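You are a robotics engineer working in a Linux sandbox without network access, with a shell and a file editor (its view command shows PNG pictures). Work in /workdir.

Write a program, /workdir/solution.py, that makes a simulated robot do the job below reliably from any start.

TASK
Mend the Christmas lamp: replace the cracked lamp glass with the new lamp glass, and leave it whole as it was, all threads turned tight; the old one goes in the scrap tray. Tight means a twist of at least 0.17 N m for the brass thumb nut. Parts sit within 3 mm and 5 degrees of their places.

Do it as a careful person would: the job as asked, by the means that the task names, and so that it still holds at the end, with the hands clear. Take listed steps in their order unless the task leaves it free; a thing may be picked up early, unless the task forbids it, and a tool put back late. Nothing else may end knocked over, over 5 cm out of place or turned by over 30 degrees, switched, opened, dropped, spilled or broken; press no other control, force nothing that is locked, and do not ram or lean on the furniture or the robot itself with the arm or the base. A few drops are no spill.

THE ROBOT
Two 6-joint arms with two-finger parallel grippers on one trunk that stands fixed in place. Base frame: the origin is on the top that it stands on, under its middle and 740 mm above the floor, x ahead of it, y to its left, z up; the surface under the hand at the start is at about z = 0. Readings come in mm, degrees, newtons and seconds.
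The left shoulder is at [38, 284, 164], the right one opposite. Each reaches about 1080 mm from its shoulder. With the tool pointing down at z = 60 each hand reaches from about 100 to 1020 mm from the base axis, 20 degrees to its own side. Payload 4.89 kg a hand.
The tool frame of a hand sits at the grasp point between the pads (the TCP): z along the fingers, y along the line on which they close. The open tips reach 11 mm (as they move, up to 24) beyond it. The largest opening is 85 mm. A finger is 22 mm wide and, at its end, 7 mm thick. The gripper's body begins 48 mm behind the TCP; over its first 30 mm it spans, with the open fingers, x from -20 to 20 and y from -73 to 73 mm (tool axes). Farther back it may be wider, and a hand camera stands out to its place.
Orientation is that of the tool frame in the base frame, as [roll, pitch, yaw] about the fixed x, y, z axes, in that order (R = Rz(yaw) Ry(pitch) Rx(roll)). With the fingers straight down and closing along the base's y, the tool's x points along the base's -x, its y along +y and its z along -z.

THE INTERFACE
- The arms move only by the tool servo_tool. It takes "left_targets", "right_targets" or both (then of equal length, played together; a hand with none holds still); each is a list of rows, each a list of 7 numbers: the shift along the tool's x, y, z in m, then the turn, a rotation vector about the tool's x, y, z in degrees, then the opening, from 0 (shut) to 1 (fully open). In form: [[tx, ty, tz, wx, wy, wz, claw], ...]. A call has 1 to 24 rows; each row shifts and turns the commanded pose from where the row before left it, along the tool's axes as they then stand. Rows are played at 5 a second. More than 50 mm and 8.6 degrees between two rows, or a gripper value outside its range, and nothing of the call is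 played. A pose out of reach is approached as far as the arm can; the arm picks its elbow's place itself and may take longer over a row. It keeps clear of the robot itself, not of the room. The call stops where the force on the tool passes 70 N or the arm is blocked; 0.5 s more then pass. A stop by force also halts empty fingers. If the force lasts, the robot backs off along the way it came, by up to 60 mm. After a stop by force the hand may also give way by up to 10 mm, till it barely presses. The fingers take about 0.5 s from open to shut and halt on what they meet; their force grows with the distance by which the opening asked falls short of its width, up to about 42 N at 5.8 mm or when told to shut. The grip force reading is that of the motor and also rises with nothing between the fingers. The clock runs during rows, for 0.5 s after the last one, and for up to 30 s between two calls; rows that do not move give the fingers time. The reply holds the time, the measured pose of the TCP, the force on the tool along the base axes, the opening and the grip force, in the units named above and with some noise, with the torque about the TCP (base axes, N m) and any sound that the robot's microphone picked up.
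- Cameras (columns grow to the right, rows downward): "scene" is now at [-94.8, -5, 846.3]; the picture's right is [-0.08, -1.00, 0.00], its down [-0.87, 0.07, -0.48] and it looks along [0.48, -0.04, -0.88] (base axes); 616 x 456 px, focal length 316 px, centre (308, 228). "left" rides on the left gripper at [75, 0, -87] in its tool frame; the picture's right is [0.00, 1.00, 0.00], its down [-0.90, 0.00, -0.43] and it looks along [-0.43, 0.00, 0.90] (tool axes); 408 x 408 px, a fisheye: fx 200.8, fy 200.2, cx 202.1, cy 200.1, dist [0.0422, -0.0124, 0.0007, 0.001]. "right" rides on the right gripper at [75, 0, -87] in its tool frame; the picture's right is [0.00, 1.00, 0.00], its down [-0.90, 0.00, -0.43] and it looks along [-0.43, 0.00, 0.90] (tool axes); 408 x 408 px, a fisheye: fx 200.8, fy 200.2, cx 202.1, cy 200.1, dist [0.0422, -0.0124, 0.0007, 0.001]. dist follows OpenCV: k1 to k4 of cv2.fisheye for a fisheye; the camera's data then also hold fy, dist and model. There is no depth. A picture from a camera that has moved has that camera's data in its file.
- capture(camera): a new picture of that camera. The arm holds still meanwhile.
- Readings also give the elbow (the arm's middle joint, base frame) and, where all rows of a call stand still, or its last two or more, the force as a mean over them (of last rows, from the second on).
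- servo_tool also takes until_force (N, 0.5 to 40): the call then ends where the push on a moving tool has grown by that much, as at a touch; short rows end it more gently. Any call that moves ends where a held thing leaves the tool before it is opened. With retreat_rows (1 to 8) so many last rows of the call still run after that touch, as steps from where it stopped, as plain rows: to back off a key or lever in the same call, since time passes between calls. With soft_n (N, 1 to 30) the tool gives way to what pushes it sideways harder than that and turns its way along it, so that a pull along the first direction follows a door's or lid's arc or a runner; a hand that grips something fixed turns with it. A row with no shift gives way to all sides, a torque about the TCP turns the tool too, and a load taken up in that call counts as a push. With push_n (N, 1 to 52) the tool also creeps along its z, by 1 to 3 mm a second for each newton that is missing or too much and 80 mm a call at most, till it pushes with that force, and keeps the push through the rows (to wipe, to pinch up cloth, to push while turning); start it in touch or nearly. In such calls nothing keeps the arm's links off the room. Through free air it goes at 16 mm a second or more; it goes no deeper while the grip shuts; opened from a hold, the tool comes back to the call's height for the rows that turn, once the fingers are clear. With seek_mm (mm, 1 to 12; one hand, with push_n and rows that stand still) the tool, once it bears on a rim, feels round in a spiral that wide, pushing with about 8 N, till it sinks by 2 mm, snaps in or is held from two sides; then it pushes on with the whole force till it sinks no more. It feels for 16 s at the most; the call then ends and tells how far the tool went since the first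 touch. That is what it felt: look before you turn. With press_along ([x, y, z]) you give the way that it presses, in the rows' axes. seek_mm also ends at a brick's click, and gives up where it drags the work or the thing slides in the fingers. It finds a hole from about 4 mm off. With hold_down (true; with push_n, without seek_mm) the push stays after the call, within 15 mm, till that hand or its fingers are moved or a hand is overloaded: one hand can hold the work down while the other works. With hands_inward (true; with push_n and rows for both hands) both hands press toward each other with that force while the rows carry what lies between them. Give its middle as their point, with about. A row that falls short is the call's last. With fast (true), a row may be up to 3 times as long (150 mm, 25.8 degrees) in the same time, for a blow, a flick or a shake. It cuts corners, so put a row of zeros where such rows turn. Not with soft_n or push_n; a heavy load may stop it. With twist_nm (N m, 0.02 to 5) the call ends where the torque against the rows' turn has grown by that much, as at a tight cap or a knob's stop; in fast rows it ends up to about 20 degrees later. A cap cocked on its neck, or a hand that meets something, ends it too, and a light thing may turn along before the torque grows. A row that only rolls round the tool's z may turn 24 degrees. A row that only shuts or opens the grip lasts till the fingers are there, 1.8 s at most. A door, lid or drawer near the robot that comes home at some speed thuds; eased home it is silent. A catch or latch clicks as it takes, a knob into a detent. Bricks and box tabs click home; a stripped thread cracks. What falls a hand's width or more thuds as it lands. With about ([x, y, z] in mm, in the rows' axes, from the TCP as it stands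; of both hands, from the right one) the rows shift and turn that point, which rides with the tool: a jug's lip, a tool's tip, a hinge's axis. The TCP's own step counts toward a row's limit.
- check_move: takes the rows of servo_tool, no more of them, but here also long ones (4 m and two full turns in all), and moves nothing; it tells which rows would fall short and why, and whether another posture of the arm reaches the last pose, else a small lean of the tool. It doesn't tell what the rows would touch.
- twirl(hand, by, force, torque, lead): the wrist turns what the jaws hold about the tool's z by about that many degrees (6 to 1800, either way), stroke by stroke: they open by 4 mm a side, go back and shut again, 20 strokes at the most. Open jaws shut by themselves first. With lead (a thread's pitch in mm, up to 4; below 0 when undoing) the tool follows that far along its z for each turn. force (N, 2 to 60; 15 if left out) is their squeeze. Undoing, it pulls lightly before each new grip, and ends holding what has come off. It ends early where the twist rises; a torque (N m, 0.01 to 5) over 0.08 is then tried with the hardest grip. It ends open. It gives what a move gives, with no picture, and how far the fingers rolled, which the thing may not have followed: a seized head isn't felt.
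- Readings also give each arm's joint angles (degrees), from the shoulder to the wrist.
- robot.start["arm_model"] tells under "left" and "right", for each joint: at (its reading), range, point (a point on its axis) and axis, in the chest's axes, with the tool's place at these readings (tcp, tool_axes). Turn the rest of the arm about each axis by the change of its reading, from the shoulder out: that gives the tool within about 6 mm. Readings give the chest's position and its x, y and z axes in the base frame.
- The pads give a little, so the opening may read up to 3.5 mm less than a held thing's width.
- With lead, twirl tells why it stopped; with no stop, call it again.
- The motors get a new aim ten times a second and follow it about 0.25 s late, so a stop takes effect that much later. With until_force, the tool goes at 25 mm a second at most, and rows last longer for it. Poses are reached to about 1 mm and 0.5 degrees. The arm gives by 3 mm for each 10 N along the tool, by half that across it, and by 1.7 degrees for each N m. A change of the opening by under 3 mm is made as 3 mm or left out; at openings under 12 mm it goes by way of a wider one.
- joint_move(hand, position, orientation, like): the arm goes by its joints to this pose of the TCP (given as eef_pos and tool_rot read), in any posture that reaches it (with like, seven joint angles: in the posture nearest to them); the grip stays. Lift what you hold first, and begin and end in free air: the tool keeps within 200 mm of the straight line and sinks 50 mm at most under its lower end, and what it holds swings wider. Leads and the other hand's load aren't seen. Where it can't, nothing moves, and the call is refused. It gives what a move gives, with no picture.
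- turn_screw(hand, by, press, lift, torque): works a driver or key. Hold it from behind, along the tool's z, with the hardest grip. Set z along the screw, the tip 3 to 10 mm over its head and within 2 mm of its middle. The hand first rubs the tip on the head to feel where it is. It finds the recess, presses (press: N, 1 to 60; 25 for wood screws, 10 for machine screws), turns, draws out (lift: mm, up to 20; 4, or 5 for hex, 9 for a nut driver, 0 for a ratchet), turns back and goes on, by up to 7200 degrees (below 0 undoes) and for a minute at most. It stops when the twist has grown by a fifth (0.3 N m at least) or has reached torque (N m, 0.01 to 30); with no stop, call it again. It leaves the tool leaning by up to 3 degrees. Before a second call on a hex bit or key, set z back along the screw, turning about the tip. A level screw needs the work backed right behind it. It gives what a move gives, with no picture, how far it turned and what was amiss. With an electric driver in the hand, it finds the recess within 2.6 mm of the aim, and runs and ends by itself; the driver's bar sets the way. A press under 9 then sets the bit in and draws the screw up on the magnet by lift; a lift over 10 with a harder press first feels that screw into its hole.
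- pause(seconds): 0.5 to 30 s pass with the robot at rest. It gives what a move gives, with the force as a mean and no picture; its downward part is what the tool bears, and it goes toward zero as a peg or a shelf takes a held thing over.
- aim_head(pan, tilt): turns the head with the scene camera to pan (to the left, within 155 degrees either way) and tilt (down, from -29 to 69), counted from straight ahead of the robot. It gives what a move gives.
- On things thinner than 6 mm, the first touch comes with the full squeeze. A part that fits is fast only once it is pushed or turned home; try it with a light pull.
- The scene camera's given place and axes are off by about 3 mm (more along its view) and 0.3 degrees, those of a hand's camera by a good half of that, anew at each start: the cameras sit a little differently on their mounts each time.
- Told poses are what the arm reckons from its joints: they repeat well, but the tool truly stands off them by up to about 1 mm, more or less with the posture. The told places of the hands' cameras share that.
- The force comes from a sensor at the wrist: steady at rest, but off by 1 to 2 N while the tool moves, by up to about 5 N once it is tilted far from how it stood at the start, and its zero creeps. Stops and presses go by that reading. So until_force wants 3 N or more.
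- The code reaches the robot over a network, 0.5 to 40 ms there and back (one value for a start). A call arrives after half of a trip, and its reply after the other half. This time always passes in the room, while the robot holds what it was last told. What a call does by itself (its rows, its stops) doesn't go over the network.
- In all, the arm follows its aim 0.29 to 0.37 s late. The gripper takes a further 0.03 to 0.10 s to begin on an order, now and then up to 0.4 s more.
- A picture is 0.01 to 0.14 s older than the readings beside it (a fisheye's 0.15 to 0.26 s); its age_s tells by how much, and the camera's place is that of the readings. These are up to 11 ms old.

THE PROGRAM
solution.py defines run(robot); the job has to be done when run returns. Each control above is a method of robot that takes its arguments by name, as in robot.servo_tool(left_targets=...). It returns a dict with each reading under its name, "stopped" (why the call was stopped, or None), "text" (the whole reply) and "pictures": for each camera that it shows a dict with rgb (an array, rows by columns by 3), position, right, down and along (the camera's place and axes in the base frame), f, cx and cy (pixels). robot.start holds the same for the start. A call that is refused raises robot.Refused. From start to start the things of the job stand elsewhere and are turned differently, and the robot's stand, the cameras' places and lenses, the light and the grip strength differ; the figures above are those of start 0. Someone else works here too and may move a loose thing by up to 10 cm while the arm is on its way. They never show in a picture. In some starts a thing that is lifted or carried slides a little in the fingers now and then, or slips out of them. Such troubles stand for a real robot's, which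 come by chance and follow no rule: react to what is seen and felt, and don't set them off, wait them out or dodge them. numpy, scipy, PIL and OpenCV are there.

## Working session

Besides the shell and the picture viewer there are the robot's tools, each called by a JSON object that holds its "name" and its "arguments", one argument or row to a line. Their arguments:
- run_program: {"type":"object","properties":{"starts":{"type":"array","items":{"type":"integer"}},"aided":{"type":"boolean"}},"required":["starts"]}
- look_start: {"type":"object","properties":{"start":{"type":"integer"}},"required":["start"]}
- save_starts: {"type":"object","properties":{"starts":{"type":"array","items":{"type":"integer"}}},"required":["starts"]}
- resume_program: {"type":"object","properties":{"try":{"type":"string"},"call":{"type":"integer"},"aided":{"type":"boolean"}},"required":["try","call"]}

Start 0 reads:
clock: 0.0
left_eef_pos: [521.2, 208.6, 342.1]
left_tool_rot: [180.0, 0.0, -180.0]
left_force: [0.0, 0.0, 0.1]
left_wrist_torque: [0.0, 0.01, 0.0]
left_opening: 85.3
left_grasp_force: 0.1
left_joint angles: [9.3, -0.4, 0.0, 91.1, 90.7, 90.0, 9.3]
left_elbow: [55.8, 413.9, 589.0]
right_eef_pos: [503.1, -247.5, 315.4]
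right_tool_rot: [179.9, 0.0, -179.9]
right_force: [-0.2, 0.0, -0.1]
right_wrist_torque: [0.0, -0.03, 0.0]
right_opening: 85.3
right_grasp_force: 0.1
right_joint angles: [4.9, -4.7, 0.0, 99.1, 94.4, 89.9, 4.8]
right_elbow: [25.1, -416.0, 587.9]
chest position: [-0.0, -0.1, 164.1]
chest axes: [[1.0, 0.0, 0.0], [0.0, 1.0, 0.0], [0.0, 0.0, 1.0]]
head pan, tilt: [-4.4, 61.0]
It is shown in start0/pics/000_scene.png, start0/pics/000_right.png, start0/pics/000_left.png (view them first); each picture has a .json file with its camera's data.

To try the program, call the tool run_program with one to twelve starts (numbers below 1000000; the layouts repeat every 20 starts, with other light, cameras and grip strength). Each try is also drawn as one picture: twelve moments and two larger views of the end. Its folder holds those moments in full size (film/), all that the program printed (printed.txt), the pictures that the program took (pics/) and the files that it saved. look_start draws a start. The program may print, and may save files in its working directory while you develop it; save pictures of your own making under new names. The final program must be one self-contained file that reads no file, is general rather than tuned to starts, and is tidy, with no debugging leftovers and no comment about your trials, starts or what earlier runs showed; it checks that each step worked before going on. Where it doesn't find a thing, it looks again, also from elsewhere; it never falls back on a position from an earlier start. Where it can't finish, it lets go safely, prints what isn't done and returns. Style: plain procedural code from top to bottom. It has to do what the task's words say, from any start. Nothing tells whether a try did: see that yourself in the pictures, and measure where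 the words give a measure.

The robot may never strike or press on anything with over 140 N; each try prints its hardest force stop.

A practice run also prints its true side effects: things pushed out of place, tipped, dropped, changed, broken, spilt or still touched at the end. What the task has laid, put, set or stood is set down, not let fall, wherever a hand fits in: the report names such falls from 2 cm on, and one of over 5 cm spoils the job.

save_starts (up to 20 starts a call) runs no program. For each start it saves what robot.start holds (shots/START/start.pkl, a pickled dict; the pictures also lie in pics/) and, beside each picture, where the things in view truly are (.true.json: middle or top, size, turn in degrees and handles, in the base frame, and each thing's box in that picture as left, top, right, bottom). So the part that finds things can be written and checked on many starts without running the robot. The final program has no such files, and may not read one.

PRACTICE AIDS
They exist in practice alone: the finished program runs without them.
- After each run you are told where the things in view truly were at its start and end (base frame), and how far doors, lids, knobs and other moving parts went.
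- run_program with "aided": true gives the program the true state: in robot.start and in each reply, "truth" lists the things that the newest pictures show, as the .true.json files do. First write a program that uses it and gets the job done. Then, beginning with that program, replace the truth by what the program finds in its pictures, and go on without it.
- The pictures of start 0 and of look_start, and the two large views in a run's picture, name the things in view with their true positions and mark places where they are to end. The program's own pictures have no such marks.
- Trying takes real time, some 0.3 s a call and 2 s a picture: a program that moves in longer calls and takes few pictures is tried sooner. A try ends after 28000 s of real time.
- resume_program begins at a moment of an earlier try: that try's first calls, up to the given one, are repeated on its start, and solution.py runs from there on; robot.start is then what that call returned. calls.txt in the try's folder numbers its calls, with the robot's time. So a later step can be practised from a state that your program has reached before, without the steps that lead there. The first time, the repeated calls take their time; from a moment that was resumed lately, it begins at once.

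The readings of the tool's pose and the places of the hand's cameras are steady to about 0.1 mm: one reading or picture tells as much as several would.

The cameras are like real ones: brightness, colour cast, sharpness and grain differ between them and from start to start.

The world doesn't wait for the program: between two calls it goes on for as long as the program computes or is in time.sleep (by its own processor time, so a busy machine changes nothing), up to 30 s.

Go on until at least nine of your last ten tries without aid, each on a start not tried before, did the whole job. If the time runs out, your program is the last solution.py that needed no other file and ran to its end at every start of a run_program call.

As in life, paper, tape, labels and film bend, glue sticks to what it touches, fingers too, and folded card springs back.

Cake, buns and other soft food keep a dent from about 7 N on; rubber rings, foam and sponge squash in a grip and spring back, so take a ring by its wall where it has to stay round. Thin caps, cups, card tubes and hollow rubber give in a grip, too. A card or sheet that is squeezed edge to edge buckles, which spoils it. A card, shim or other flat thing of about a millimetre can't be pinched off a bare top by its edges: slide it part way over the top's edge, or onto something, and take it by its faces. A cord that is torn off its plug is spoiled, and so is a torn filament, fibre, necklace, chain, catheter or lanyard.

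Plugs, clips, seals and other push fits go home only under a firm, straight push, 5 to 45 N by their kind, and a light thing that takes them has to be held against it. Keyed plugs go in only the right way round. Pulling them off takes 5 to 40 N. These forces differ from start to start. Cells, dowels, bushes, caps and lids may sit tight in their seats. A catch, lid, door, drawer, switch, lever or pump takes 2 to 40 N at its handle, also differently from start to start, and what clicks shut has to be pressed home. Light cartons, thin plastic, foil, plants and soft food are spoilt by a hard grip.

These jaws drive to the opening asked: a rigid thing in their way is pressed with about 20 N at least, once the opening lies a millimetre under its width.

```bash
cd /workdir; ls -laR . | head -50; cat start0/pics/*.json; nproc; free -g; python3 -c "import cv2, scipy, numpy, sys; print(cv2.__version__, scipy.__version__, numpy.__version__, sys.version)"
```

```text
.:
total 16
drwxr-xr-x  4 agent agent 4096 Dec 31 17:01 .
drwxr-xr-x 22 root  root  4096 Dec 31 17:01 ..
drwxr-xr-x  2 agent agent 4096 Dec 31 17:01 pics
drwxr-xr-x  3 agent agent 4096 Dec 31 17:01 start0

./pics:
total 8
drwxr-xr-x 2 agent agent 4096 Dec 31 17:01 .
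drwxr-xr-x 4 agent agent 4096 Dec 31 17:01 ..

./start0:
total 12
drwxr-xr-x 3 agent agent 4096 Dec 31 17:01 .
drwxr-xr-x 4 agent agent 4096 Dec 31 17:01 ..
drwxr-xr-x 2 agent agent 4096 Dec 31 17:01 pics

./start0/pics:
total 948
drwxr-xr-x 2 agent agent   4096 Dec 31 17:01 .
drwxr-xr-x 3 agent agent   4096 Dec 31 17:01 ..
-rw-r--r-- 1 agent agent    263 Jan  1  1970 000_left.json
-rw-r--r-- 1 agent agent 236485 Jan  1  1970 000_left.png
-rw-r--r-- 1 agent agent    265 Jan  1  1970 000_right.json
-rw-r--r-- 1 agent agent 278932 Jan  1  1970 000_right.png
-rw-r--r-- 1 agent agent    191 Jan  1  1970 000_scene.json
-rw-r--r-- 1 agent agent 427152 Jan  1  1970 000_scene.png
{"position": [446.8, 208.2, 429.3], "right": [-0.0012, 1.0, 0.0002], "down": [0.9028, 0.0009, 0.43], "along": [0.43, 0.0007, -0.9028], "f": 200.8, "cx": 202.1, "cy": 200.1, "fy": 200.2, "dist": [0.0422, -0.0124, 0.0007, 0.001], "model": "fisheye", "age_s": 0.191}{"position": [427.9, -248.4, 403.3], "right": [-0.001, 1.0, 0.0013], "down": [0.903, 0.0003, 0.4297], "along": [0.4297, 0.0017, -0.903], "f": 200.8, "cx": 202.1, "cy": 200.1, "fy": 200.2, "dist": [0.0422, -0.0124, 0.0007, 0.001], "model": "fisheye", "age_s": 0.168}{"position": [-94.8, -5.0, 846.3], "right": [-0.0765, -0.9971, 0.0], "down": [-0.8724, 0.067, -0.4842], "along": [0.4827, -0.037, -0.875], "f": 315.8, "cx": 308.0, "cy": 228.0, "age_s": 0.05}2
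               total        used        free      shared  buff/cache   available
Mem:               3           0           3           0           0           3
Swap:              0           0           0
4.12.0 1.16.1 2.3.5 3.13.15 (main, Aug  5 2026, 12:25:43) [GCC 15.3.0]
```

View /workdir/start0/pics/000_scene.png

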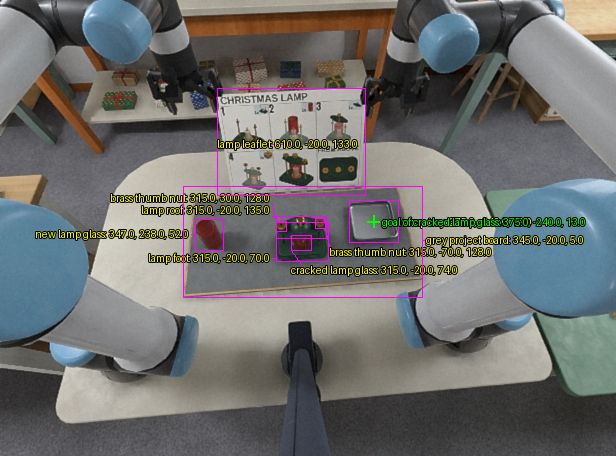

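View /workdir/start0/pics/000_right.png

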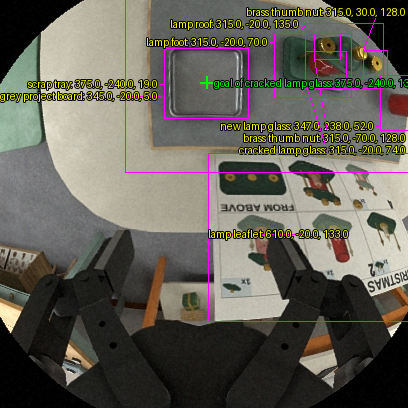

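View /workdir/start0/pics/000_left.png

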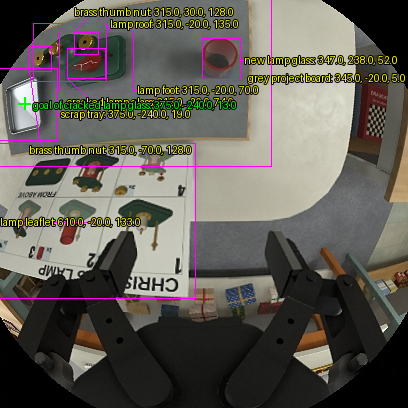

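{"name": "save_starts", "arguments": {
  "starts": [0,1,2,3,4,5,6,7,8,9,10,11,12,13,14,15,16,17,18,19]
}}

```text
shots/0: start.pkl, pics/000_scene.true.json, pics/000_right.true.json, pics/000_left.true.json
shots/1: start.pkl, pics/000_scene.true.json, pics/000_right.true.json, pics/000_left.true.json
shots/2: start.pkl, pics/000_scene.true.json, pics/000_right.true.json, pics/000_left.true.json
shots/3: start.pkl, pics/000_scene.true.json, pics/000_right.true.json, pics/000_left.true.json
shots/4: start.pkl, pics/000_scene.true.json, pics/000_right.true.json, pics/000_left.true.json
shots/5: start.pkl, pics/000_scene.true.json, pics/000_right.true.json, pics/000_left.true.json
shots/6: start.pkl, pics/000_scene.true.json, pics/000_right.true.json, pics/000_left.true.json
shots/7: start.pkl, pics/000_scene.true.json, pics/000_right.true.json, pics/000_left.true.json
shots/8: start.pkl, pics/000_scene.true.json, pics/000_right.true.json, pics/000_left.true.json
shots/9: start.pkl, pics/000_scene.true.json, pics/000_right.true.json, pics/000_left.true.json
shots/10: start.pkl, pics/000_scene.true.json, pics/000_right.true.json, pics/000_left.true.json
shots/11: start.pkl, pics/000_scene.true.json, pics/000_right.true.json, pics/000_left.true.json
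shots/12: start.pkl, pics/000_scene.true.json, pics/000_right.true.json, pics/000_left.true.json
shots/13: start.pkl, pics/000_scene.true.json, pics/000_right.true.json, pics/000_left.true.json
shots/14: start.pkl, pics/000_scene.true.json, pics/000_right.true.json, pics/000_left.true.json
shots/15: start.pkl, pics/000_scene.true.json, pics/000_right.true.json, pics/000_left.true.json
shots/16: start.pkl, pics/000_scene.true.json, pics/000_right.true.json, pics/000_left.true.json
shots/17: start.pkl, pics/000_scene.true.json, pics/000_right.true.json, pics/000_left.true.json
shots/18: start.pkl, pics/000_scene.true.json, pics/000_right.true.json, pics/000_left.true.json
shots/19: start.pkl, pics/000_scene.true.json, pics/000_right.true.json, pics/000_left.true.json
```

```bash
cd /workdir; ls shots/0 shots/0/pics; cat shots/0/pics/000_scene.true.json; echo; python3 -c "
import pickle
d=pickle.load(open('shots/0/start.pkl','rb'))
for k,v in d.items():
    if k=='pictures':
        for c,p in v.items(): print(c,{a:(b if a!='rgb' else b.shape) for a,b in p.items()})
    else: print(k,':',v)
"
```

```text
shots/0:
pics
start.pkl

shots/0/pics:
000_left.json
000_left.png
000_left.true.json
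000_right.json
000_right.png
000_right.true.json
000_scene.json
000_scene.png
000_scene.true.json
{"time_s": 0.0, "things": [{"name": "new lamp glass", "centre": [347.0, 238.0, 52.0], "size": [56.0, 56.0, 85.0], "yaw": -175.0, "tilt": 0, "foot_top_z": [9.0, 94.0], "box": [195, 219, 223, 250]}, {"name": "lamp roof", "centre": [315.0, -20.0, 135.0], "size": [132.0, 65.0, 39.0], "yaw": -90.0, "tilt": 0, "foot_top_z": [116.0, 155.0], "box": [276, 216, 326, 238]}, {"name": "brass thumb nut", "centre": [315.0, 30.0, 128.0], "size": [25.0, 25.0, 15.0], "yaw": -90.0, "tilt": 0, "foot_top_z": [121.0, 136.0], "box": [276, 221, 286, 231]}, {"name": "brass thumb nut", "centre": [315.0, -70.0, 128.0], "size": [25.0, 25.0, 15.0], "yaw": -90.0, "tilt": 0, "foot_top_z": [121.0, 136.0], "box": [315, 218, 325, 228]}, {"name": "cracked lamp glass", "centre": [315.0, -20.0, 74.0], "size": [56.0, 56.0, 85.0], "yaw": -90.0, "tilt": 0, "foot_top_z": [31.0, 116.0], "box": [291, 235, 311, 250]}, {"name": "scrap tray", "top": [375.0, -240.0, 13.0], "size": [124.0, 124.0], "yaw": -90.0}, {"name": "scrap tray", "centre": [375.0, -240.0, 19.0], "size": [130.0, 130.0, 20.0], "yaw": -90.0, "tilt": 0, "foot_top_z": [9.0, 29.0], "box": [349, 200, 398, 242]}, {"name": "lamp leaflet", "centre": [610.0, -20.0, 133.0], "size": [420.0, 193.0, 265.0], "yaw": -90.0, "tilt": 0, "foot_top_z": [0.0, 265.0], "box": [217, 88, 365, 195]}, {"name": "lamp foot", "centre": [315.0, -20.0, 70.0], "size": [148.0, 98.0, 122.0], "yaw": -90.0, "tilt": 0, "foot_top_z": [9.0, 131.0], "box": [276, 222, 328, 261]}, {"name": "grey project board", "centre": [345.0, -20.0, 5.0], "size": [660.0, 320.0, 9.0], "yaw": -90.0, "tilt": 0, "foot_top_z": [0.0, 9.0], "box": [183, 186, 422, 297]}]}
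stopped : None
text : clock: 0.0
left_eef_pos: [521.2, 208.6, 342.1]
left_tool_rot: [180.0, 0.0, -180.0]
left_force: [0.0, 0.0, 0.1]
left_wrist_torque: [0.0, 0.01, 0.0]
left_opening: 85.3
left_grasp_force: 0.1
left_joint angles: [9.3, -0.4, 0.0, 91.1, 90.7, 90.0, 9.3]
left_elbow: [55.8, 413.9, 589.0]
right_eef_pos: [503.1, -247.5, 315.4]
right_tool_rot: [179.9, 0.0, -179.9]
right_force: [-0.2, 0.0, -0.1]
right_wrist_torque: [0.0, -0.03, 0.0]
right_opening: 85.3
right_grasp_force: 0.1
right_joint angles: [4.9, -4.7, 0.0, 99.1, 94.4, 89.9, 4.8]
right_elbow: [25.1, -416.0, 587.9]
chest position: [-0.0, -0.1, 164.1]
chest axes: [[1.0, 0.0, 0.0], [0.0, 1.0, 0.0], [0.0, 0.0, 1.0]]
head pan, tilt: [-4.4, 61.0]
clock : 0.0
left_eef_pos : [521.2, 208.6, 342.1]
left_tool_rot : [180.0, 0.0, -180.0]
left_force : [0.0, 0.0, 0.1]
left_wrist_torque : [0.0, 0.01, 0.0]
left_opening : 85.3
left_grasp_force : 0.1
left_joint angles : [9.3, -0.4, 0.0, 91.1, 90.7, 90.0, 9.3]
left_elbow : [55.8, 413.9, 589.0]
right_eef_pos : [503.1, -247.5, 315.4]
right_tool_rot : [179.9, 0.0, -179.9]
right_force : [-0.2, 0.0, -0.1]
right_wrist_torque : [0.0, -0.03, 0.0]
right_opening : 85.3
right_grasp_force : 0.1
right_joint angles : [4.9, -4.7, 0.0, 99.1, 94.4, 89.9, 4.8]
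right_elbow : [25.1, -416.0, 587.9]
chest position : [-0.0, -0.1, 164.1]
chest axes : [[1.0, 0.0, 0.0], [0.0, 1.0, 0.0], [0.0, 0.0, 1.0]]
head pan, tilt : [-4.4, 61.0]
scene {'position': array([-94.8,  -5. , 846.3]), 'right': array([-0.0765, -0.9971,  0.    ]), 'down': array([-0.8724,  0.067 , -0.4842]), 'along': array([ 0.4827, -0.037 , -0.875 ]), 'f': 315.8, 'cx': 308.0, 'cy': 228.0, 'age_s': 0.05, 'rgb': (456, 616, 3)}
right {'position': array([ 427.9, -248.4,  403.3]), 'right': array([-0.001 ,  1.    ,  0.0013]), 'down': array([9.030e-01, 3.000e-04, 4.297e-01]), 'along': array([ 0.4297,  0.0017, -0.903 ]), 'f': 200.8, 'cx': 202.1, 'cy': 200.1, 'fy': 200.2, 'dist': array([ 0.0422, -0.0124,  0.0007,  0.001 ]), 'model': 'fisheye', 'age_s': 0.168, 'rgb': (408, 408, 3)}
left {'position': array([446.8, 208.2, 429.3]), 'right': array([-1.2e-03,  1.0e+00,  2.0e-04]), 'down': array([9.028e-01, 9.000e-04, 4.300e-01]), 'along': array([ 4.300e-01,  7.000e-04, -9.028e-01]), 'f': 200.8, 'cx': 202.1, 'cy': 200.1, 'fy': 200.2, 'dist': array([ 0.0422, -0.0124,  0.0007,  0.001 ]), 'model': 'fisheye', 'age_s': 0.191, 'rgb': (408, 408, 3)}
arm_model : {'left': {'at': [9.31, -0.36, 0.01, 91.07, 90.71, 89.99, 9.35], 'range': [[-170.0, 170.0], [-95.0, 112.0], [0.0, 0.0], [2.0, 164.0], [-66.0, 273.0], [-170.0, 170.0], [-175.0, 175.0]], 'point': [[60.0, 420.0, 0.0], [37.7, 283.8, 0.0], [37.7, 283.8, 0.0], [56.3, 413.5, 425.0], [443.1, 350.1, 420.2], [422.5, 224.8, 420.2], [521.2, 208.6, 320.2]], 'axis': [[0.0, 0.0, -1.0], [0.1618, 0.9868, 0.0], [0.0, 0.0, 0.0], [0.1618, 0.9868, 0.0], [-0.1618, -0.9868, 0.0], [0.9868, -0.1618, 0.0], [0.0, 0.0001, 1.0]], 'slides': [False, False, False, False, False, False, False], 'tcp': [521.2, 208.6, 178.1], 'tool_axes': [[-1.0, -0.0007, 0.0], [-0.0007, 1.0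, -0.0001], [0.0, -0.0001, -1.0]]}, 'right': {'at': [4.87, -4.66, 0.0, 99.06, 94.39, 89.94, 4.82], 'range': [[-170.0, 170.0], [-95.0, 112.0], [0.0, 0.0], [2.0, 164.0], [-66.0, 273.0], [-170.0, 170.0], [-175.0, 175.0]], 'point': [[60.0, -420.0, 0.0], [48.3, -282.5, 0.0], [48.3, -282.5, 0.0], [25.0, -416.0, 423.6], [414.4, -382.7, 393.6], [403.6, -256.2, 393.6], [503.3, -247.6, 293.6]], 'axis': [[0.0, 0.0, 1.0], [-0.085, 0.9964, 0.0], [0.0, 0.0, 0.0], [-0.085, 0.9964, 0.0], [0.085, -0.9964, 0.0], [-0.9964, -0.085, 0.0001], [-0.0002, 0.001, -1.0]], 'slides': [False, False, False, False, False, False, False], 'tcp': [503.2, -247.5, 151.5], 'tool_axes': [[-1.0, -0.001, 0.0002], [-0.001, 1.0, 0.001], [-0.0002, 0.001, -1.0]]}}
```

```bash
cd /workdir; python3 -c "
import json,pickle
for s in range(20):
    d=pickle.load(open(f'shots/{s}/start.pkl','rb'))
    print('--',s,d['left_eef_pos'],d['right_eef_pos'],d['head pan, tilt'],d['pictures']['scene']['position'],d['pictures']['scene']['f'], d['chest position'])
    for t in json.load(open(f'shots/{s}/pics/000_scene.true.json'))['things']:
        if 'centre' in t: print('   ',t['name'],t['centre'],t['size'],t['yaw'],t['foot_top_z'])
"
python3 -c "
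import cv2,numpy as np
for k in range(0,20,10):
  ims=[cv2.imread(f'/workdir/shots/{s}/pics/000_scene.png') for s in range(k,k+10)]
  ims=[i[60:360,108:508] for i in ims]
  ims+= [ims[0]*0]*2
  cv2.imwrite(f'/workdir/pics/m{k}.png',np.vstack([np.hstack(ims[i*4:i*4+4]) for i in range(3)]))
"
```

```text
-- 0 [521.2, 208.6, 342.1] [503.1, -247.5, 315.4] [-4.4, 61.0] [-94.8  -5.  846.3] 315.8 [-0.0, -0.1, 164.1]
    new lamp glass [347.0, 238.0, 52.0] [56.0, 56.0, 85.0] -175.0 [9.0, 94.0]
    lamp roof [315.0, -20.0, 135.0] [132.0, 65.0, 39.0] -90.0 [116.0, 155.0]
    brass thumb nut [315.0, 30.0, 128.0] [25.0, 25.0, 15.0] -90.0 [121.0, 136.0]
    brass thumb nut [315.0, -70.0, 128.0] [25.0, 25.0, 15.0] -90.0 [121.0, 136.0]
    cracked lamp glass [315.0, -20.0, 74.0] [56.0, 56.0, 85.0] -90.0 [31.0, 116.0]
    scrap tray [375.0, -240.0, 19.0] [130.0, 130.0, 20.0] -90.0 [9.0, 29.0]
    lamp leaflet [610.0, -20.0, 133.0] [420.0, 193.0, 265.0] -90.0 [0.0, 265.0]
    lamp foot [315.0, -20.0, 70.0] [148.0, 98.0, 122.0] -90.0 [9.0, 131.0]
    grey project board [345.0, -20.0, 5.0] [660.0, 320.0, 9.0] -90.0 [0.0, 9.0]
-- 1 [489.1, 274.2, 340.3] [464.5, -100.2, 361.5] [11.2, 64.7] [-100.1   11.9  842.2] 240.0 [0.0, 0.0, 163.9]
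    new lamp glass [261.0, 211.0, 52.0] [56.0, 56.0, 85.0] -145.0 [9.0, 94.0]
    lamp roof [265.0, 30.0, 135.0] [132.0, 65.0, 39.0] -90.0 [116.0, 155.0]
    brass thumb nut [265.0, 80.0, 128.0] [25.0, 25.0, 15.0] -90.0 [121.0, 136.0]
    brass thumb nut [265.0, -20.0, 128.0] [25.0, 25.0, 15.0] -90.0 [121.0, 136.0]
    cracked lamp glass [265.0, 30.0, 74.0] [56.0, 56.0, 85.0] -90.0 [31.0, 116.0]
    lamp leaflet [560.0, 30.0, 133.0] [420.0, 193.0, 265.0] -90.0 [0.0, 265.0]
    scrap tray [325.0, -190.0, 19.0] [130.0, 130.0, 20.0] -90.0 [9.0, 29.0]
    lamp foot [265.0, 30.0, 70.0] [148.0, 98.0, 122.0] -90.0 [9.0, 131.0]
    grey project board [295.0, 30.0, 5.0] [660.0, 320.0, 9.0] -90.0 [0.0, 9.0]
-- 2 [500.0, 254.5, 360.9] [629.1, -216.8, 308.4] [-11.9, 60.2] [-95.1 -13.7 847.3] 260.9 [-0.0, -0.1, 164.0]
    new lamp glass [280.0, 180.0, 52.0] [56.0, 56.0, 85.0] 112.0 [9.0, 94.0]
    lamp roof [265.0, 30.0, 135.0] [132.0, 65.0, 39.0] -90.0 [116.0, 155.0]
    brass thumb nut [265.0, 80.0, 128.0] [25.0, 25.0, 15.0] -90.0 [121.0, 136.0]
    brass thumb nut [265.0, -20.0, 128.0] [25.0, 25.0, 15.0] -90.0 [121.0, 136.0]
    cracked lamp glass [265.0, 30.0, 74.0] [56.0, 56.0, 85.0] -90.0 [31.0, 116.0]
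    lamp leaflet [560.0, 30.0, 133.0] [420.0, 193.0, 265.0] -90.0 [0.0, 265.0]
    scrap tray [325.0, -190.0, 19.0] [130.0, 130.0, 20.0] -90.0 [9.0, 29.0]
-- 3 [521.7, 207.4, 324.2] [564.9, -314.0, 347.9] [5.7, 59.4] [-93.    6.6 848.2] 258.6 [0.1, -0.0, 164.1]
    new lamp glass [382.0, 254.0, 52.0] [56.0, 56.0, 85.0] -34.0 [9.0, 94.0]
    lamp roof [315.0, -20.0, 135.0] [132.0, 65.0, 39.0] -90.0 [116.0, 155.0]
    brass thumb nut [315.0, 30.0, 128.0] [25.0, 25.0, 15.0] -90.0 [121.0, 136.0]
    brass thumb nut [315.0, -70.0, 128.0] [25.0, 25.0, 15.0] -90.0 [121.0, 136.0]
    cracked lamp glass [315.0, -20.0, 74.0] [56.0, 56.0, 85.0] -90.0 [31.0, 116.0]
    lamp leaflet [610.0, -20.0, 133.0] [420.0, 193.0, 265.0] -90.0 [0.0, 265.0]
    scrap tray [375.0, -240.0, 19.0] [130.0, 130.0, 20.0] -90.0 [9.0, 29.0]
    lamp foot [315.0, -20.0, 70.0] [148.0, 98.0, 122.0] -90.0 [9.0, 131.0]
    grey project board [345.0, -20.0, 5.0] [660.0, 320.0, 9.0] -90.0 [0.0, 9.0]
-- 4 [550.1, 110.9, 344.7] [525.6, -424.4, 383.0] [-14.1, 53.4] [-88.5 -18.  855.6] 305.5 [-0.1, -0.1, 164.0]
    new lamp glass [344.0, 248.0, 52.0] [56.0, 56.0, 85.0] 140.0 [9.0, 94.0]
    lamp roof [265.0, -70.0, 135.0] [132.0, 65.0, 39.0] -90.0 [116.0, 155.0]
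    brass thumb nut [265.0, -20.0, 128.0] [25.0, 25.0, 15.0] -90.0 [121.0, 136.0]
    brass thumb nut [265.0, -120.0, 128.0] [25.0, 25.0, 15.0] -90.0 [121.0, 136.0]
    cracked lamp glass [265.0, -70.0, 74.0] [56.0, 56.0, 85.0] -90.0 [31.0, 116.0]
    lamp leaflet [560.0, -70.0, 133.0] [420.0, 193.0, 265.0] -90.0 [0.0, 265.0]
    scrap tray [325.0, -290.0, 19.0] [130.0, 130.0, 20.0] -90.0 [9.0, 29.0]
-- 5 [522.4, 205.2, 389.5] [569.2, -242.4, 320.2] [-0.6, 59.9] [-9.330e+01 -7.000e-01  8.476e+02] 294.7 [0.0, -0.1, 164.0]
    new lamp glass [413.0, 248.0, 52.0] [56.0, 56.0, 85.0] -107.0 [9.0, 94.0]
    lamp roof [315.0, -20.0, 135.0] [132.0, 65.0, 39.0] -90.0 [116.0, 155.0]
    brass thumb nut [315.0, 30.0, 128.0] [25.0, 25.0, 15.0] -90.0 [121.0, 136.0]
    brass thumb nut [315.0, -70.0, 128.0] [25.0, 25.0, 15.0] -90.0 [121.0, 136.0]
    cracked lamp glass [315.0, -20.0, 74.0] [56.0, 56.0, 85.0] -90.0 [31.0, 116.0]
    lamp leaflet [616.0, -23.0, 133.0] [420.0, 193.0, 265.0] -90.0 [0.0, 265.0]
    scrap tray [375.0, -240.0, 19.0] [130.0, 130.0, 20.0] -90.0 [9.0, 29.0]
    grey project board [345.0, -20.0, 5.0] [660.0, 320.0, 9.0] -90.0 [0.0, 9.0]
    lamp foot [315.0, -20.0, 70.0] [148.0, 98.0, 122.0] -90.0 [9.0, 131.0]
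-- 6 [524.1, 201.2, 398.3] [521.8, -205.9, 331.1] [0.3, 59.2] [-9.240e+01  4.000e-01  8.486e+02] 280.2 [-0.2, 0.1, 164.0]
    new lamp glass [450.0, 277.0, 52.0] [56.0, 56.0, 85.0] -88.0 [9.0, 94.0]
    lamp roof [315.0, -20.0, 135.0] [132.0, 65.0, 39.0] -90.0 [116.0, 155.0]
    brass thumb nut [315.0, 30.0, 128.0] [25.0, 25.0, 15.0] -90.0 [121.0, 136.0]
    brass thumb nut [315.0, -70.0, 128.0] [25.0, 25.0, 15.0] -90.0 [121.0, 136.0]
    cracked lamp glass [315.0, -20.0, 74.0] [56.0, 56.0, 85.0] -90.0 [31.0, 116.0]
    lamp leaflet [610.0, -20.0, 133.0] [420.0, 193.0, 265.0] -90.0 [0.0, 265.0]
    scrap tray [375.0, -240.0, 19.0] [130.0, 130.0, 20.0] -90.0 [9.0, 29.0]
    lamp foot [315.0, -20.0, 70.0] [148.0, 98.0, 122.0] -90.0 [9.0, 131.0]
    grey project board [345.0, -20.0, 5.0] [660.0, 320.0, 9.0] -90.0 [0.0, 9.0]
-- 7 [610.3, 401.4, 368.9] [459.2, -120.1, 393.5] [-0.8, 61.0] [-94.5  -1.  846.3] 241.7 [-0.1, 0.0, 164.0]
    new lamp glass [373.0, 250.0, 52.0] [56.0, 56.0, 85.0] -56.0 [9.0, 94.0]
    lamp roof [315.0, 30.0, 135.0] [132.0, 65.0, 39.0] -90.0 [116.0, 155.0]
    brass thumb nut [315.0, 80.0, 128.0] [25.0, 25.0, 15.0] -90.0 [121.0, 136.0]
    brass thumb nut [315.0, -20.0, 128.0] [25.0, 25.0, 15.0] -90.0 [121.0, 136.0]
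    cracked lamp glass [315.0, 30.0, 74.0] [56.0, 56.0, 85.0] -90.0 [31.0, 116.0]
    lamp leaflet [613.0, 34.0, 133.0] [420.0, 193.0, 265.0] -90.0 [0.0, 265.0]
    scrap tray [375.0, -190.0, 19.0] [130.0, 130.0, 20.0] -90.0 [9.0, 29.0]
    lamp foot [315.0, 30.0, 70.0] [148.0, 98.0, 122.0] -90.0 [9.0, 131.0]
    grey project board [345.0, 30.0, 5.0] [660.0, 320.0, 9.0] -90.0 [0.0, 9.0]
-- 8 [555.7, 75.4, 337.9] [636.9, -437.2, 330.5] [5.2, 55.4] [-88.6   6.4 853.2] 238.8 [-0.1, 0.1, 164.2]
    new lamp glass [335.0, 146.0, 52.0] [56.0, 56.0, 85.0] -125.0 [9.0, 94.0]
    lamp roof [315.0, -70.0, 135.0] [132.0, 65.0, 39.0] -90.0 [116.0, 155.0]
    brass thumb nut [315.0, -20.0, 128.0] [25.0, 25.0, 15.0] -90.0 [121.0, 136.0]
    brass thumb nut [315.0, -120.0, 128.0] [25.0, 25.0, 15.0] -90.0 [121.0, 136.0]
    cracked lamp glass [315.0, -70.0, 74.0] [56.0, 56.0, 85.0] -90.0 [31.0, 116.0]
    lamp leaflet [610.0, -70.0, 133.0] [420.0, 193.0, 265.0] -90.0 [0.0, 265.0]
    grey project board [345.0, -70.0, 5.0] [660.0, 320.0, 9.0] -90.0 [0.0, 9.0]
    lamp foot [315.0, -70.0, 70.0] [148.0, 98.0, 122.0] -90.0 [9.0, 131.0]
    scrap tray [375.0, -290.0, 19.0] [130.0, 130.0, 20.0] -90.0 [9.0, 29.0]
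-- 9 [550.7, 101.7, 340.0] [486.1, -414.5, 297.7] [-6.6, 61.4] [-95.3  -7.5 846. ] 262.3 [-0.1, 0.1, 164.1]
    new lamp glass [270.0, 63.0, 52.0] [56.0, 56.0, 85.0] 43.0 [9.0, 94.0]
    lamp roof [265.0, -70.0, 135.0] [132.0, 65.0, 39.0] -90.0 [116.0, 155.0]
    brass thumb nut [265.0, -20.0, 128.0] [25.0, 25.0, 15.0] -90.0 [121.0, 136.0]
    brass thumb nut [265.0, -120.0, 128.0] [25.0, 25.0, 15.0] -90.0 [121.0, 136.0]
    cracked lamp glass [265.0, -70.0, 74.0] [56.0, 56.0, 85.0] -90.0 [31.0, 116.0]
    lamp leaflet [560.0, -70.0, 133.0] [420.0, 193.0, 265.0] -90.0 [0.0, 265.0]
    scrap tray [325.0, -290.0, 19.0] [130.0, 130.0, 20.0] -90.0 [9.0, 29.0]
-- 10 [552.0, 98.4, 329.1] [569.4, -307.6, 343.1] [-1.2, 58.6] [-91.8  -1.4 849.2] 304.4 [0.1, -0.1, 163.7]
    new lamp glass [474.0, 215.0, 52.0] [56.0, 56.0, 85.0] 125.0 [9.0, 94.0]
    lamp roof [315.0, -70.0, 135.0] [132.0, 65.0, 39.0] -90.0 [116.0, 155.0]
    brass thumb nut [315.0, -20.0, 128.0] [25.0, 25.0, 15.0] -90.0 [121.0, 136.0]
    brass thumb nut [315.0, -120.0, 128.0] [25.0, 25.0, 15.0] -90.0 [121.0, 136.0]
    cracked lamp glass [315.0, -70.0, 74.0] [56.0, 56.0, 85.0] -90.0 [31.0, 116.0]
    lamp leaflet [613.0, -60.0, 133.0] [420.0, 193.0, 265.0] -91.0 [0.0, 265.0]
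    scrap tray [375.0, -290.0, 19.0] [130.0, 130.0, 20.0] -90.0 [9.0, 29.0]
    grey project board [345.0, -70.0, 5.0] [660.0, 320.0, 9.0] -90.0 [0.0, 9.0]
    lamp foot [315.0, -70.0, 70.0] [148.0, 98.0, 122.0] -90.0 [9.0, 131.0]
-- 11 [564.1, 233.4, 296.0] [591.9, -296.8, 341.9] [1.6, 63.7] [-97.7   1.7 843.5] 245.2 [-0.0, 0.0, 164.0]
    new lamp glass [273.0, 200.0, 52.0] [56.0, 56.0, 85.0] 81.0 [9.0, 94.0]
    lamp roof [265.0, -20.0, 135.0] [132.0, 65.0, 39.0] -90.0 [116.0, 155.0]
    brass thumb nut [265.0, 30.0, 128.0] [25.0, 25.0, 15.0] -90.0 [121.0, 136.0]
    brass thumb nut [265.0, -70.0, 128.0] [25.0, 25.0, 15.0] -90.0 [121.0, 136.0]
    cracked lamp glass [265.0, -20.0, 74.0] [56.0, 56.0, 85.0] -90.0 [31.0, 116.0]
    lamp leaflet [560.0, -20.0, 133.0] [420.0, 193.0, 265.0] -90.0 [0.0, 265.0]
    scrap tray [325.0, -240.0, 19.0] [130.0, 130.0, 20.0] -90.0 [9.0, 29.0]
-- 12 [546.6, 126.3, 349.8] [470.7, -305.2, 394.5] [2.7, 65.3] [-99.8   2.8 841.6] 290.0 [0.1, -0.2, 163.8]
    new lamp glass [211.0, 154.0, 52.0] [56.0, 56.0, 85.0] -119.0 [9.0, 94.0]
    lamp roof [265.0, -20.0, 135.0] [132.0, 65.0, 39.0] -90.0 [116.0, 155.0]
    brass thumb nut [265.0, 30.0, 128.0] [25.0, 25.0, 15.0] -90.0 [121.0, 136.0]
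    brass thumb nut [265.0, -70.0, 128.0] [25.0, 25.0, 15.0] -90.0 [121.0, 136.0]
    cracked lamp glass [265.0, -20.0, 74.0] [56.0, 56.0, 85.0] -90.0 [31.0, 116.0]
    lamp leaflet [560.0, -20.0, 133.0] [420.0, 193.0, 265.0] -90.0 [0.0, 265.0]
    scrap tray [325.0, -240.0, 19.0] [130.0, 130.0, 20.0] -90.0 [9.0, 29.0]
-- 13 [615.8, 202.2, 313.6] [606.3, -257.0, 302.9] [-20.3, 68.8] [-107.6  -19.4  838.1] 267.1 [0.0, -0.2, 164.2]
    new lamp glass [287.0, 197.0, 52.0] [56.0, 56.0, 85.0] 56.0 [9.0, 94.0]
    lamp roof [315.0, -20.0, 135.0] [132.0, 65.0, 39.0] -90.0 [116.0, 155.0]
    brass thumb nut [315.0, 30.0, 128.0] [25.0, 25.0, 15.0] -90.0 [121.0, 136.0]
    brass thumb nut [315.0, -70.0, 128.0] [25.0, 25.0, 15.0] -90.0 [121.0, 136.0]
    cracked lamp glass [315.0, -20.0, 74.0] [56.0, 56.0, 85.0] -90.0 [31.0, 116.0]
    lamp leaflet [610.0, -20.0, 133.0] [420.0, 193.0, 265.0] -90.0 [0.0, 265.0]
    scrap tray [375.0, -240.0, 19.0] [130.0, 130.0, 20.0] -90.0 [9.0, 29.0]
-- 14 [611.0, 252.6, 307.9] [547.1, -123.9, 329.9] [-2.1, 63.8] [-97.9  -2.3 843.3] 246.7 [-0.1, 0.0, 164.0]
    new lamp glass [301.0, 196.0, 52.0] [56.0, 56.0, 85.0] -11.0 [9.0, 94.0]
    lamp roof [265.0, 30.0, 135.0] [132.0, 65.0, 39.0] -90.0 [116.0, 155.0]
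    brass thumb nut [265.0, 80.0, 128.0] [25.0, 25.0, 15.0] -90.0 [121.0, 136.0]
    brass thumb nut [265.0, -20.0, 128.0] [25.0, 25.0, 15.0] -90.0 [121.0, 136.0]
    cracked lamp glass [265.0, 30.0, 74.0] [56.0, 56.0, 85.0] -90.0 [31.0, 116.0]
    lamp leaflet [560.0, 30.0, 133.0] [420.0, 193.0, 265.0] -90.0 [0.0, 265.0]
    scrap tray [325.0, -190.0, 19.0] [130.0, 130.0, 20.0] -90.0 [9.0, 29.0]
    grey project board [295.0, 30.0, 5.0] [660.0, 320.0, 9.0] -90.0 [0.0, 9.0]
    lamp foot [265.0, 30.0, 70.0] [148.0, 98.0, 122.0] -90.0 [9.0, 131.0]
-- 15 [594.1, 283.6, 296.7] [501.1, -252.1, 351.5] [-0.8, 61.2] [-94.8  -0.9 846.2] 306.7 [-0.0, -0.1, 164.0]
    new lamp glass [360.0, 245.0, 52.0] [56.0, 56.0, 85.0] 142.0 [9.0, 94.0]
    lamp roof [315.0, -20.0, 135.0] [132.0, 65.0, 39.0] -90.0 [116.0, 155.0]
    brass thumb nut [315.0, 30.0, 128.0] [25.0, 25.0, 15.0] -90.0 [121.0, 136.0]
    brass thumb nut [315.0, -70.0, 128.0] [25.0, 25.0, 15.0] -90.0 [121.0, 136.0]
    cracked lamp glass [315.0, -20.0, 74.0] [56.0, 56.0, 85.0] -90.0 [31.0, 116.0]
    scrap tray [375.0, -240.0, 19.0] [130.0, 130.0, 20.0] -90.0 [9.0, 29.0]
    lamp leaflet [613.0, -25.0, 133.0] [420.0, 193.0, 265.0] -90.0 [0.0, 265.0]
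    lamp foot [315.0, -20.0, 70.0] [148.0, 98.0, 122.0] -90.0 [9.0, 131.0]
    grey project board [345.0, -20.0, 5.0] [660.0, 320.0, 9.0] -90.0 [0.0, 9.0]
-- 16 [524.3, 200.0, 358.3] [627.3, -370.5, 304.6] [-0.8, 58.9] [-92.   -1.  848.9] 270.4 [-0.1, -0.1, 164.1]
    new lamp glass [444.0, 214.0, 52.0] [56.0, 56.0, 85.0] -77.0 [9.0, 94.0]
    lamp roof [315.0, -20.0, 135.0] [132.0, 65.0, 39.0] -90.0 [116.0, 155.0]
    brass thumb nut [315.0, 30.0, 128.0] [25.0, 25.0, 15.0] -90.0 [121.0, 136.0]
    brass thumb nut [315.0, -70.0, 128.0] [25.0, 25.0, 15.0] -90.0 [121.0, 136.0]
    cracked lamp glass [315.0, -20.0, 74.0] [56.0, 56.0, 85.0] -90.0 [31.0, 116.0]
    lamp leaflet [610.0, -20.0, 133.0] [420.0, 193.0, 265.0] -90.0 [0.0, 265.0]
    scrap tray [375.0, -240.0, 19.0] [130.0, 130.0, 20.0] -90.0 [9.0, 29.0]
-- 17 [504.3, 244.7, 339.9] [544.3, -133.7, 345.5] [-6.6, 65.0] [-99.7  -7.  842. ] 317.2 [-0.1, -0.0, 163.7]
    new lamp glass [231.0, 201.0, 52.0] [56.0, 56.0, 85.0] 69.0 [9.0, 94.0]
    lamp roof [265.0, 30.0, 135.0] [132.0, 65.0, 39.0] -90.0 [116.0, 155.0]
    brass thumb nut [265.0, 80.0, 128.0] [25.0, 25.0, 15.0] -90.0 [121.0, 136.0]
    brass thumb nut [265.0, -20.0, 128.0] [25.0, 25.0, 15.0] -90.0 [121.0, 136.0]
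    cracked lamp glass [265.0, 30.0, 74.0] [56.0, 56.0, 85.0] -90.0 [31.0, 116.0]
    lamp leaflet [560.0, 30.0, 133.0] [420.0, 193.0, 265.0] -90.0 [0.0, 265.0]
    scrap tray [325.0, -190.0, 19.0] [130.0, 130.0, 20.0] -90.0 [9.0, 29.0]
-- 18 [543.6, 138.5, 312.1] [504.0, -320.5, 323.2] [-2.2, 61.2] [-94.9  -2.6 846.1] 264.0 [-0.0, -0.1, 164.0]
    new lamp glass [314.0, 110.0, 52.0] [56.0, 56.0, 85.0] -34.0 [9.0, 94.0]
    lamp roof [315.0, -70.0, 135.0] [132.0, 65.0, 39.0] -90.0 [116.0, 155.0]
    brass thumb nut [315.0, -20.0, 128.0] [25.0, 25.0, 15.0] -90.0 [121.0, 136.0]
    brass thumb nut [315.0, -120.0, 128.0] [25.0, 25.0, 15.0] -90.0 [121.0, 136.0]
    cracked lamp glass [315.0, -70.0, 74.0] [56.0, 56.0, 85.0] -90.0 [31.0, 116.0]
    lamp leaflet [610.0, -70.0, 133.0] [420.0, 193.0, 265.0] -90.0 [0.0, 265.0]
    scrap tray [375.0, -290.0, 19.0] [130.0, 130.0, 20.0] -90.0 [9.0, 29.0]
    grey project board [345.0, -70.0, 5.0] [660.0, 320.0, 9.0] -90.0 [0.0, 9.0]
    lamp foot [315.0, -70.0, 70.0] [148.0, 98.0, 122.0] -90.0 [9.0, 131.0]
-- 19 [494.1, 266.2, 373.8] [562.3, -189.9, 355.9] [10.5, 60.8] [-95.3  12.  846.7] 248.3 [0.2, -0.0, 164.1]
    new lamp glass [371.0, 259.0, 52.0] [56.0, 56.0, 85.0] -109.0 [9.0, 94.0]
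    lamp roof [315.0, 30.0, 135.0] [132.0, 65.0, 39.0] -90.0 [116.0, 155.0]
    brass thumb nut [315.0, 80.0, 128.0] [25.0, 25.0, 15.0] -90.0 [121.0, 136.0]
    brass thumb nut [315.0, -20.0, 128.0] [25.0, 25.0, 15.0] -90.0 [121.0, 136.0]
    cracked lamp glass [315.0, 30.0, 74.0] [56.0, 56.0, 85.0] -90.0 [31.0, 116.0]
    lamp leaflet [610.0, 30.0, 133.0] [420.0, 193.0, 265.0] -90.0 [0.0, 265.0]
    scrap tray [375.0, -190.0, 19.0] [130.0, 130.0, 20.0] -90.0 [9.0, 29.0]
```

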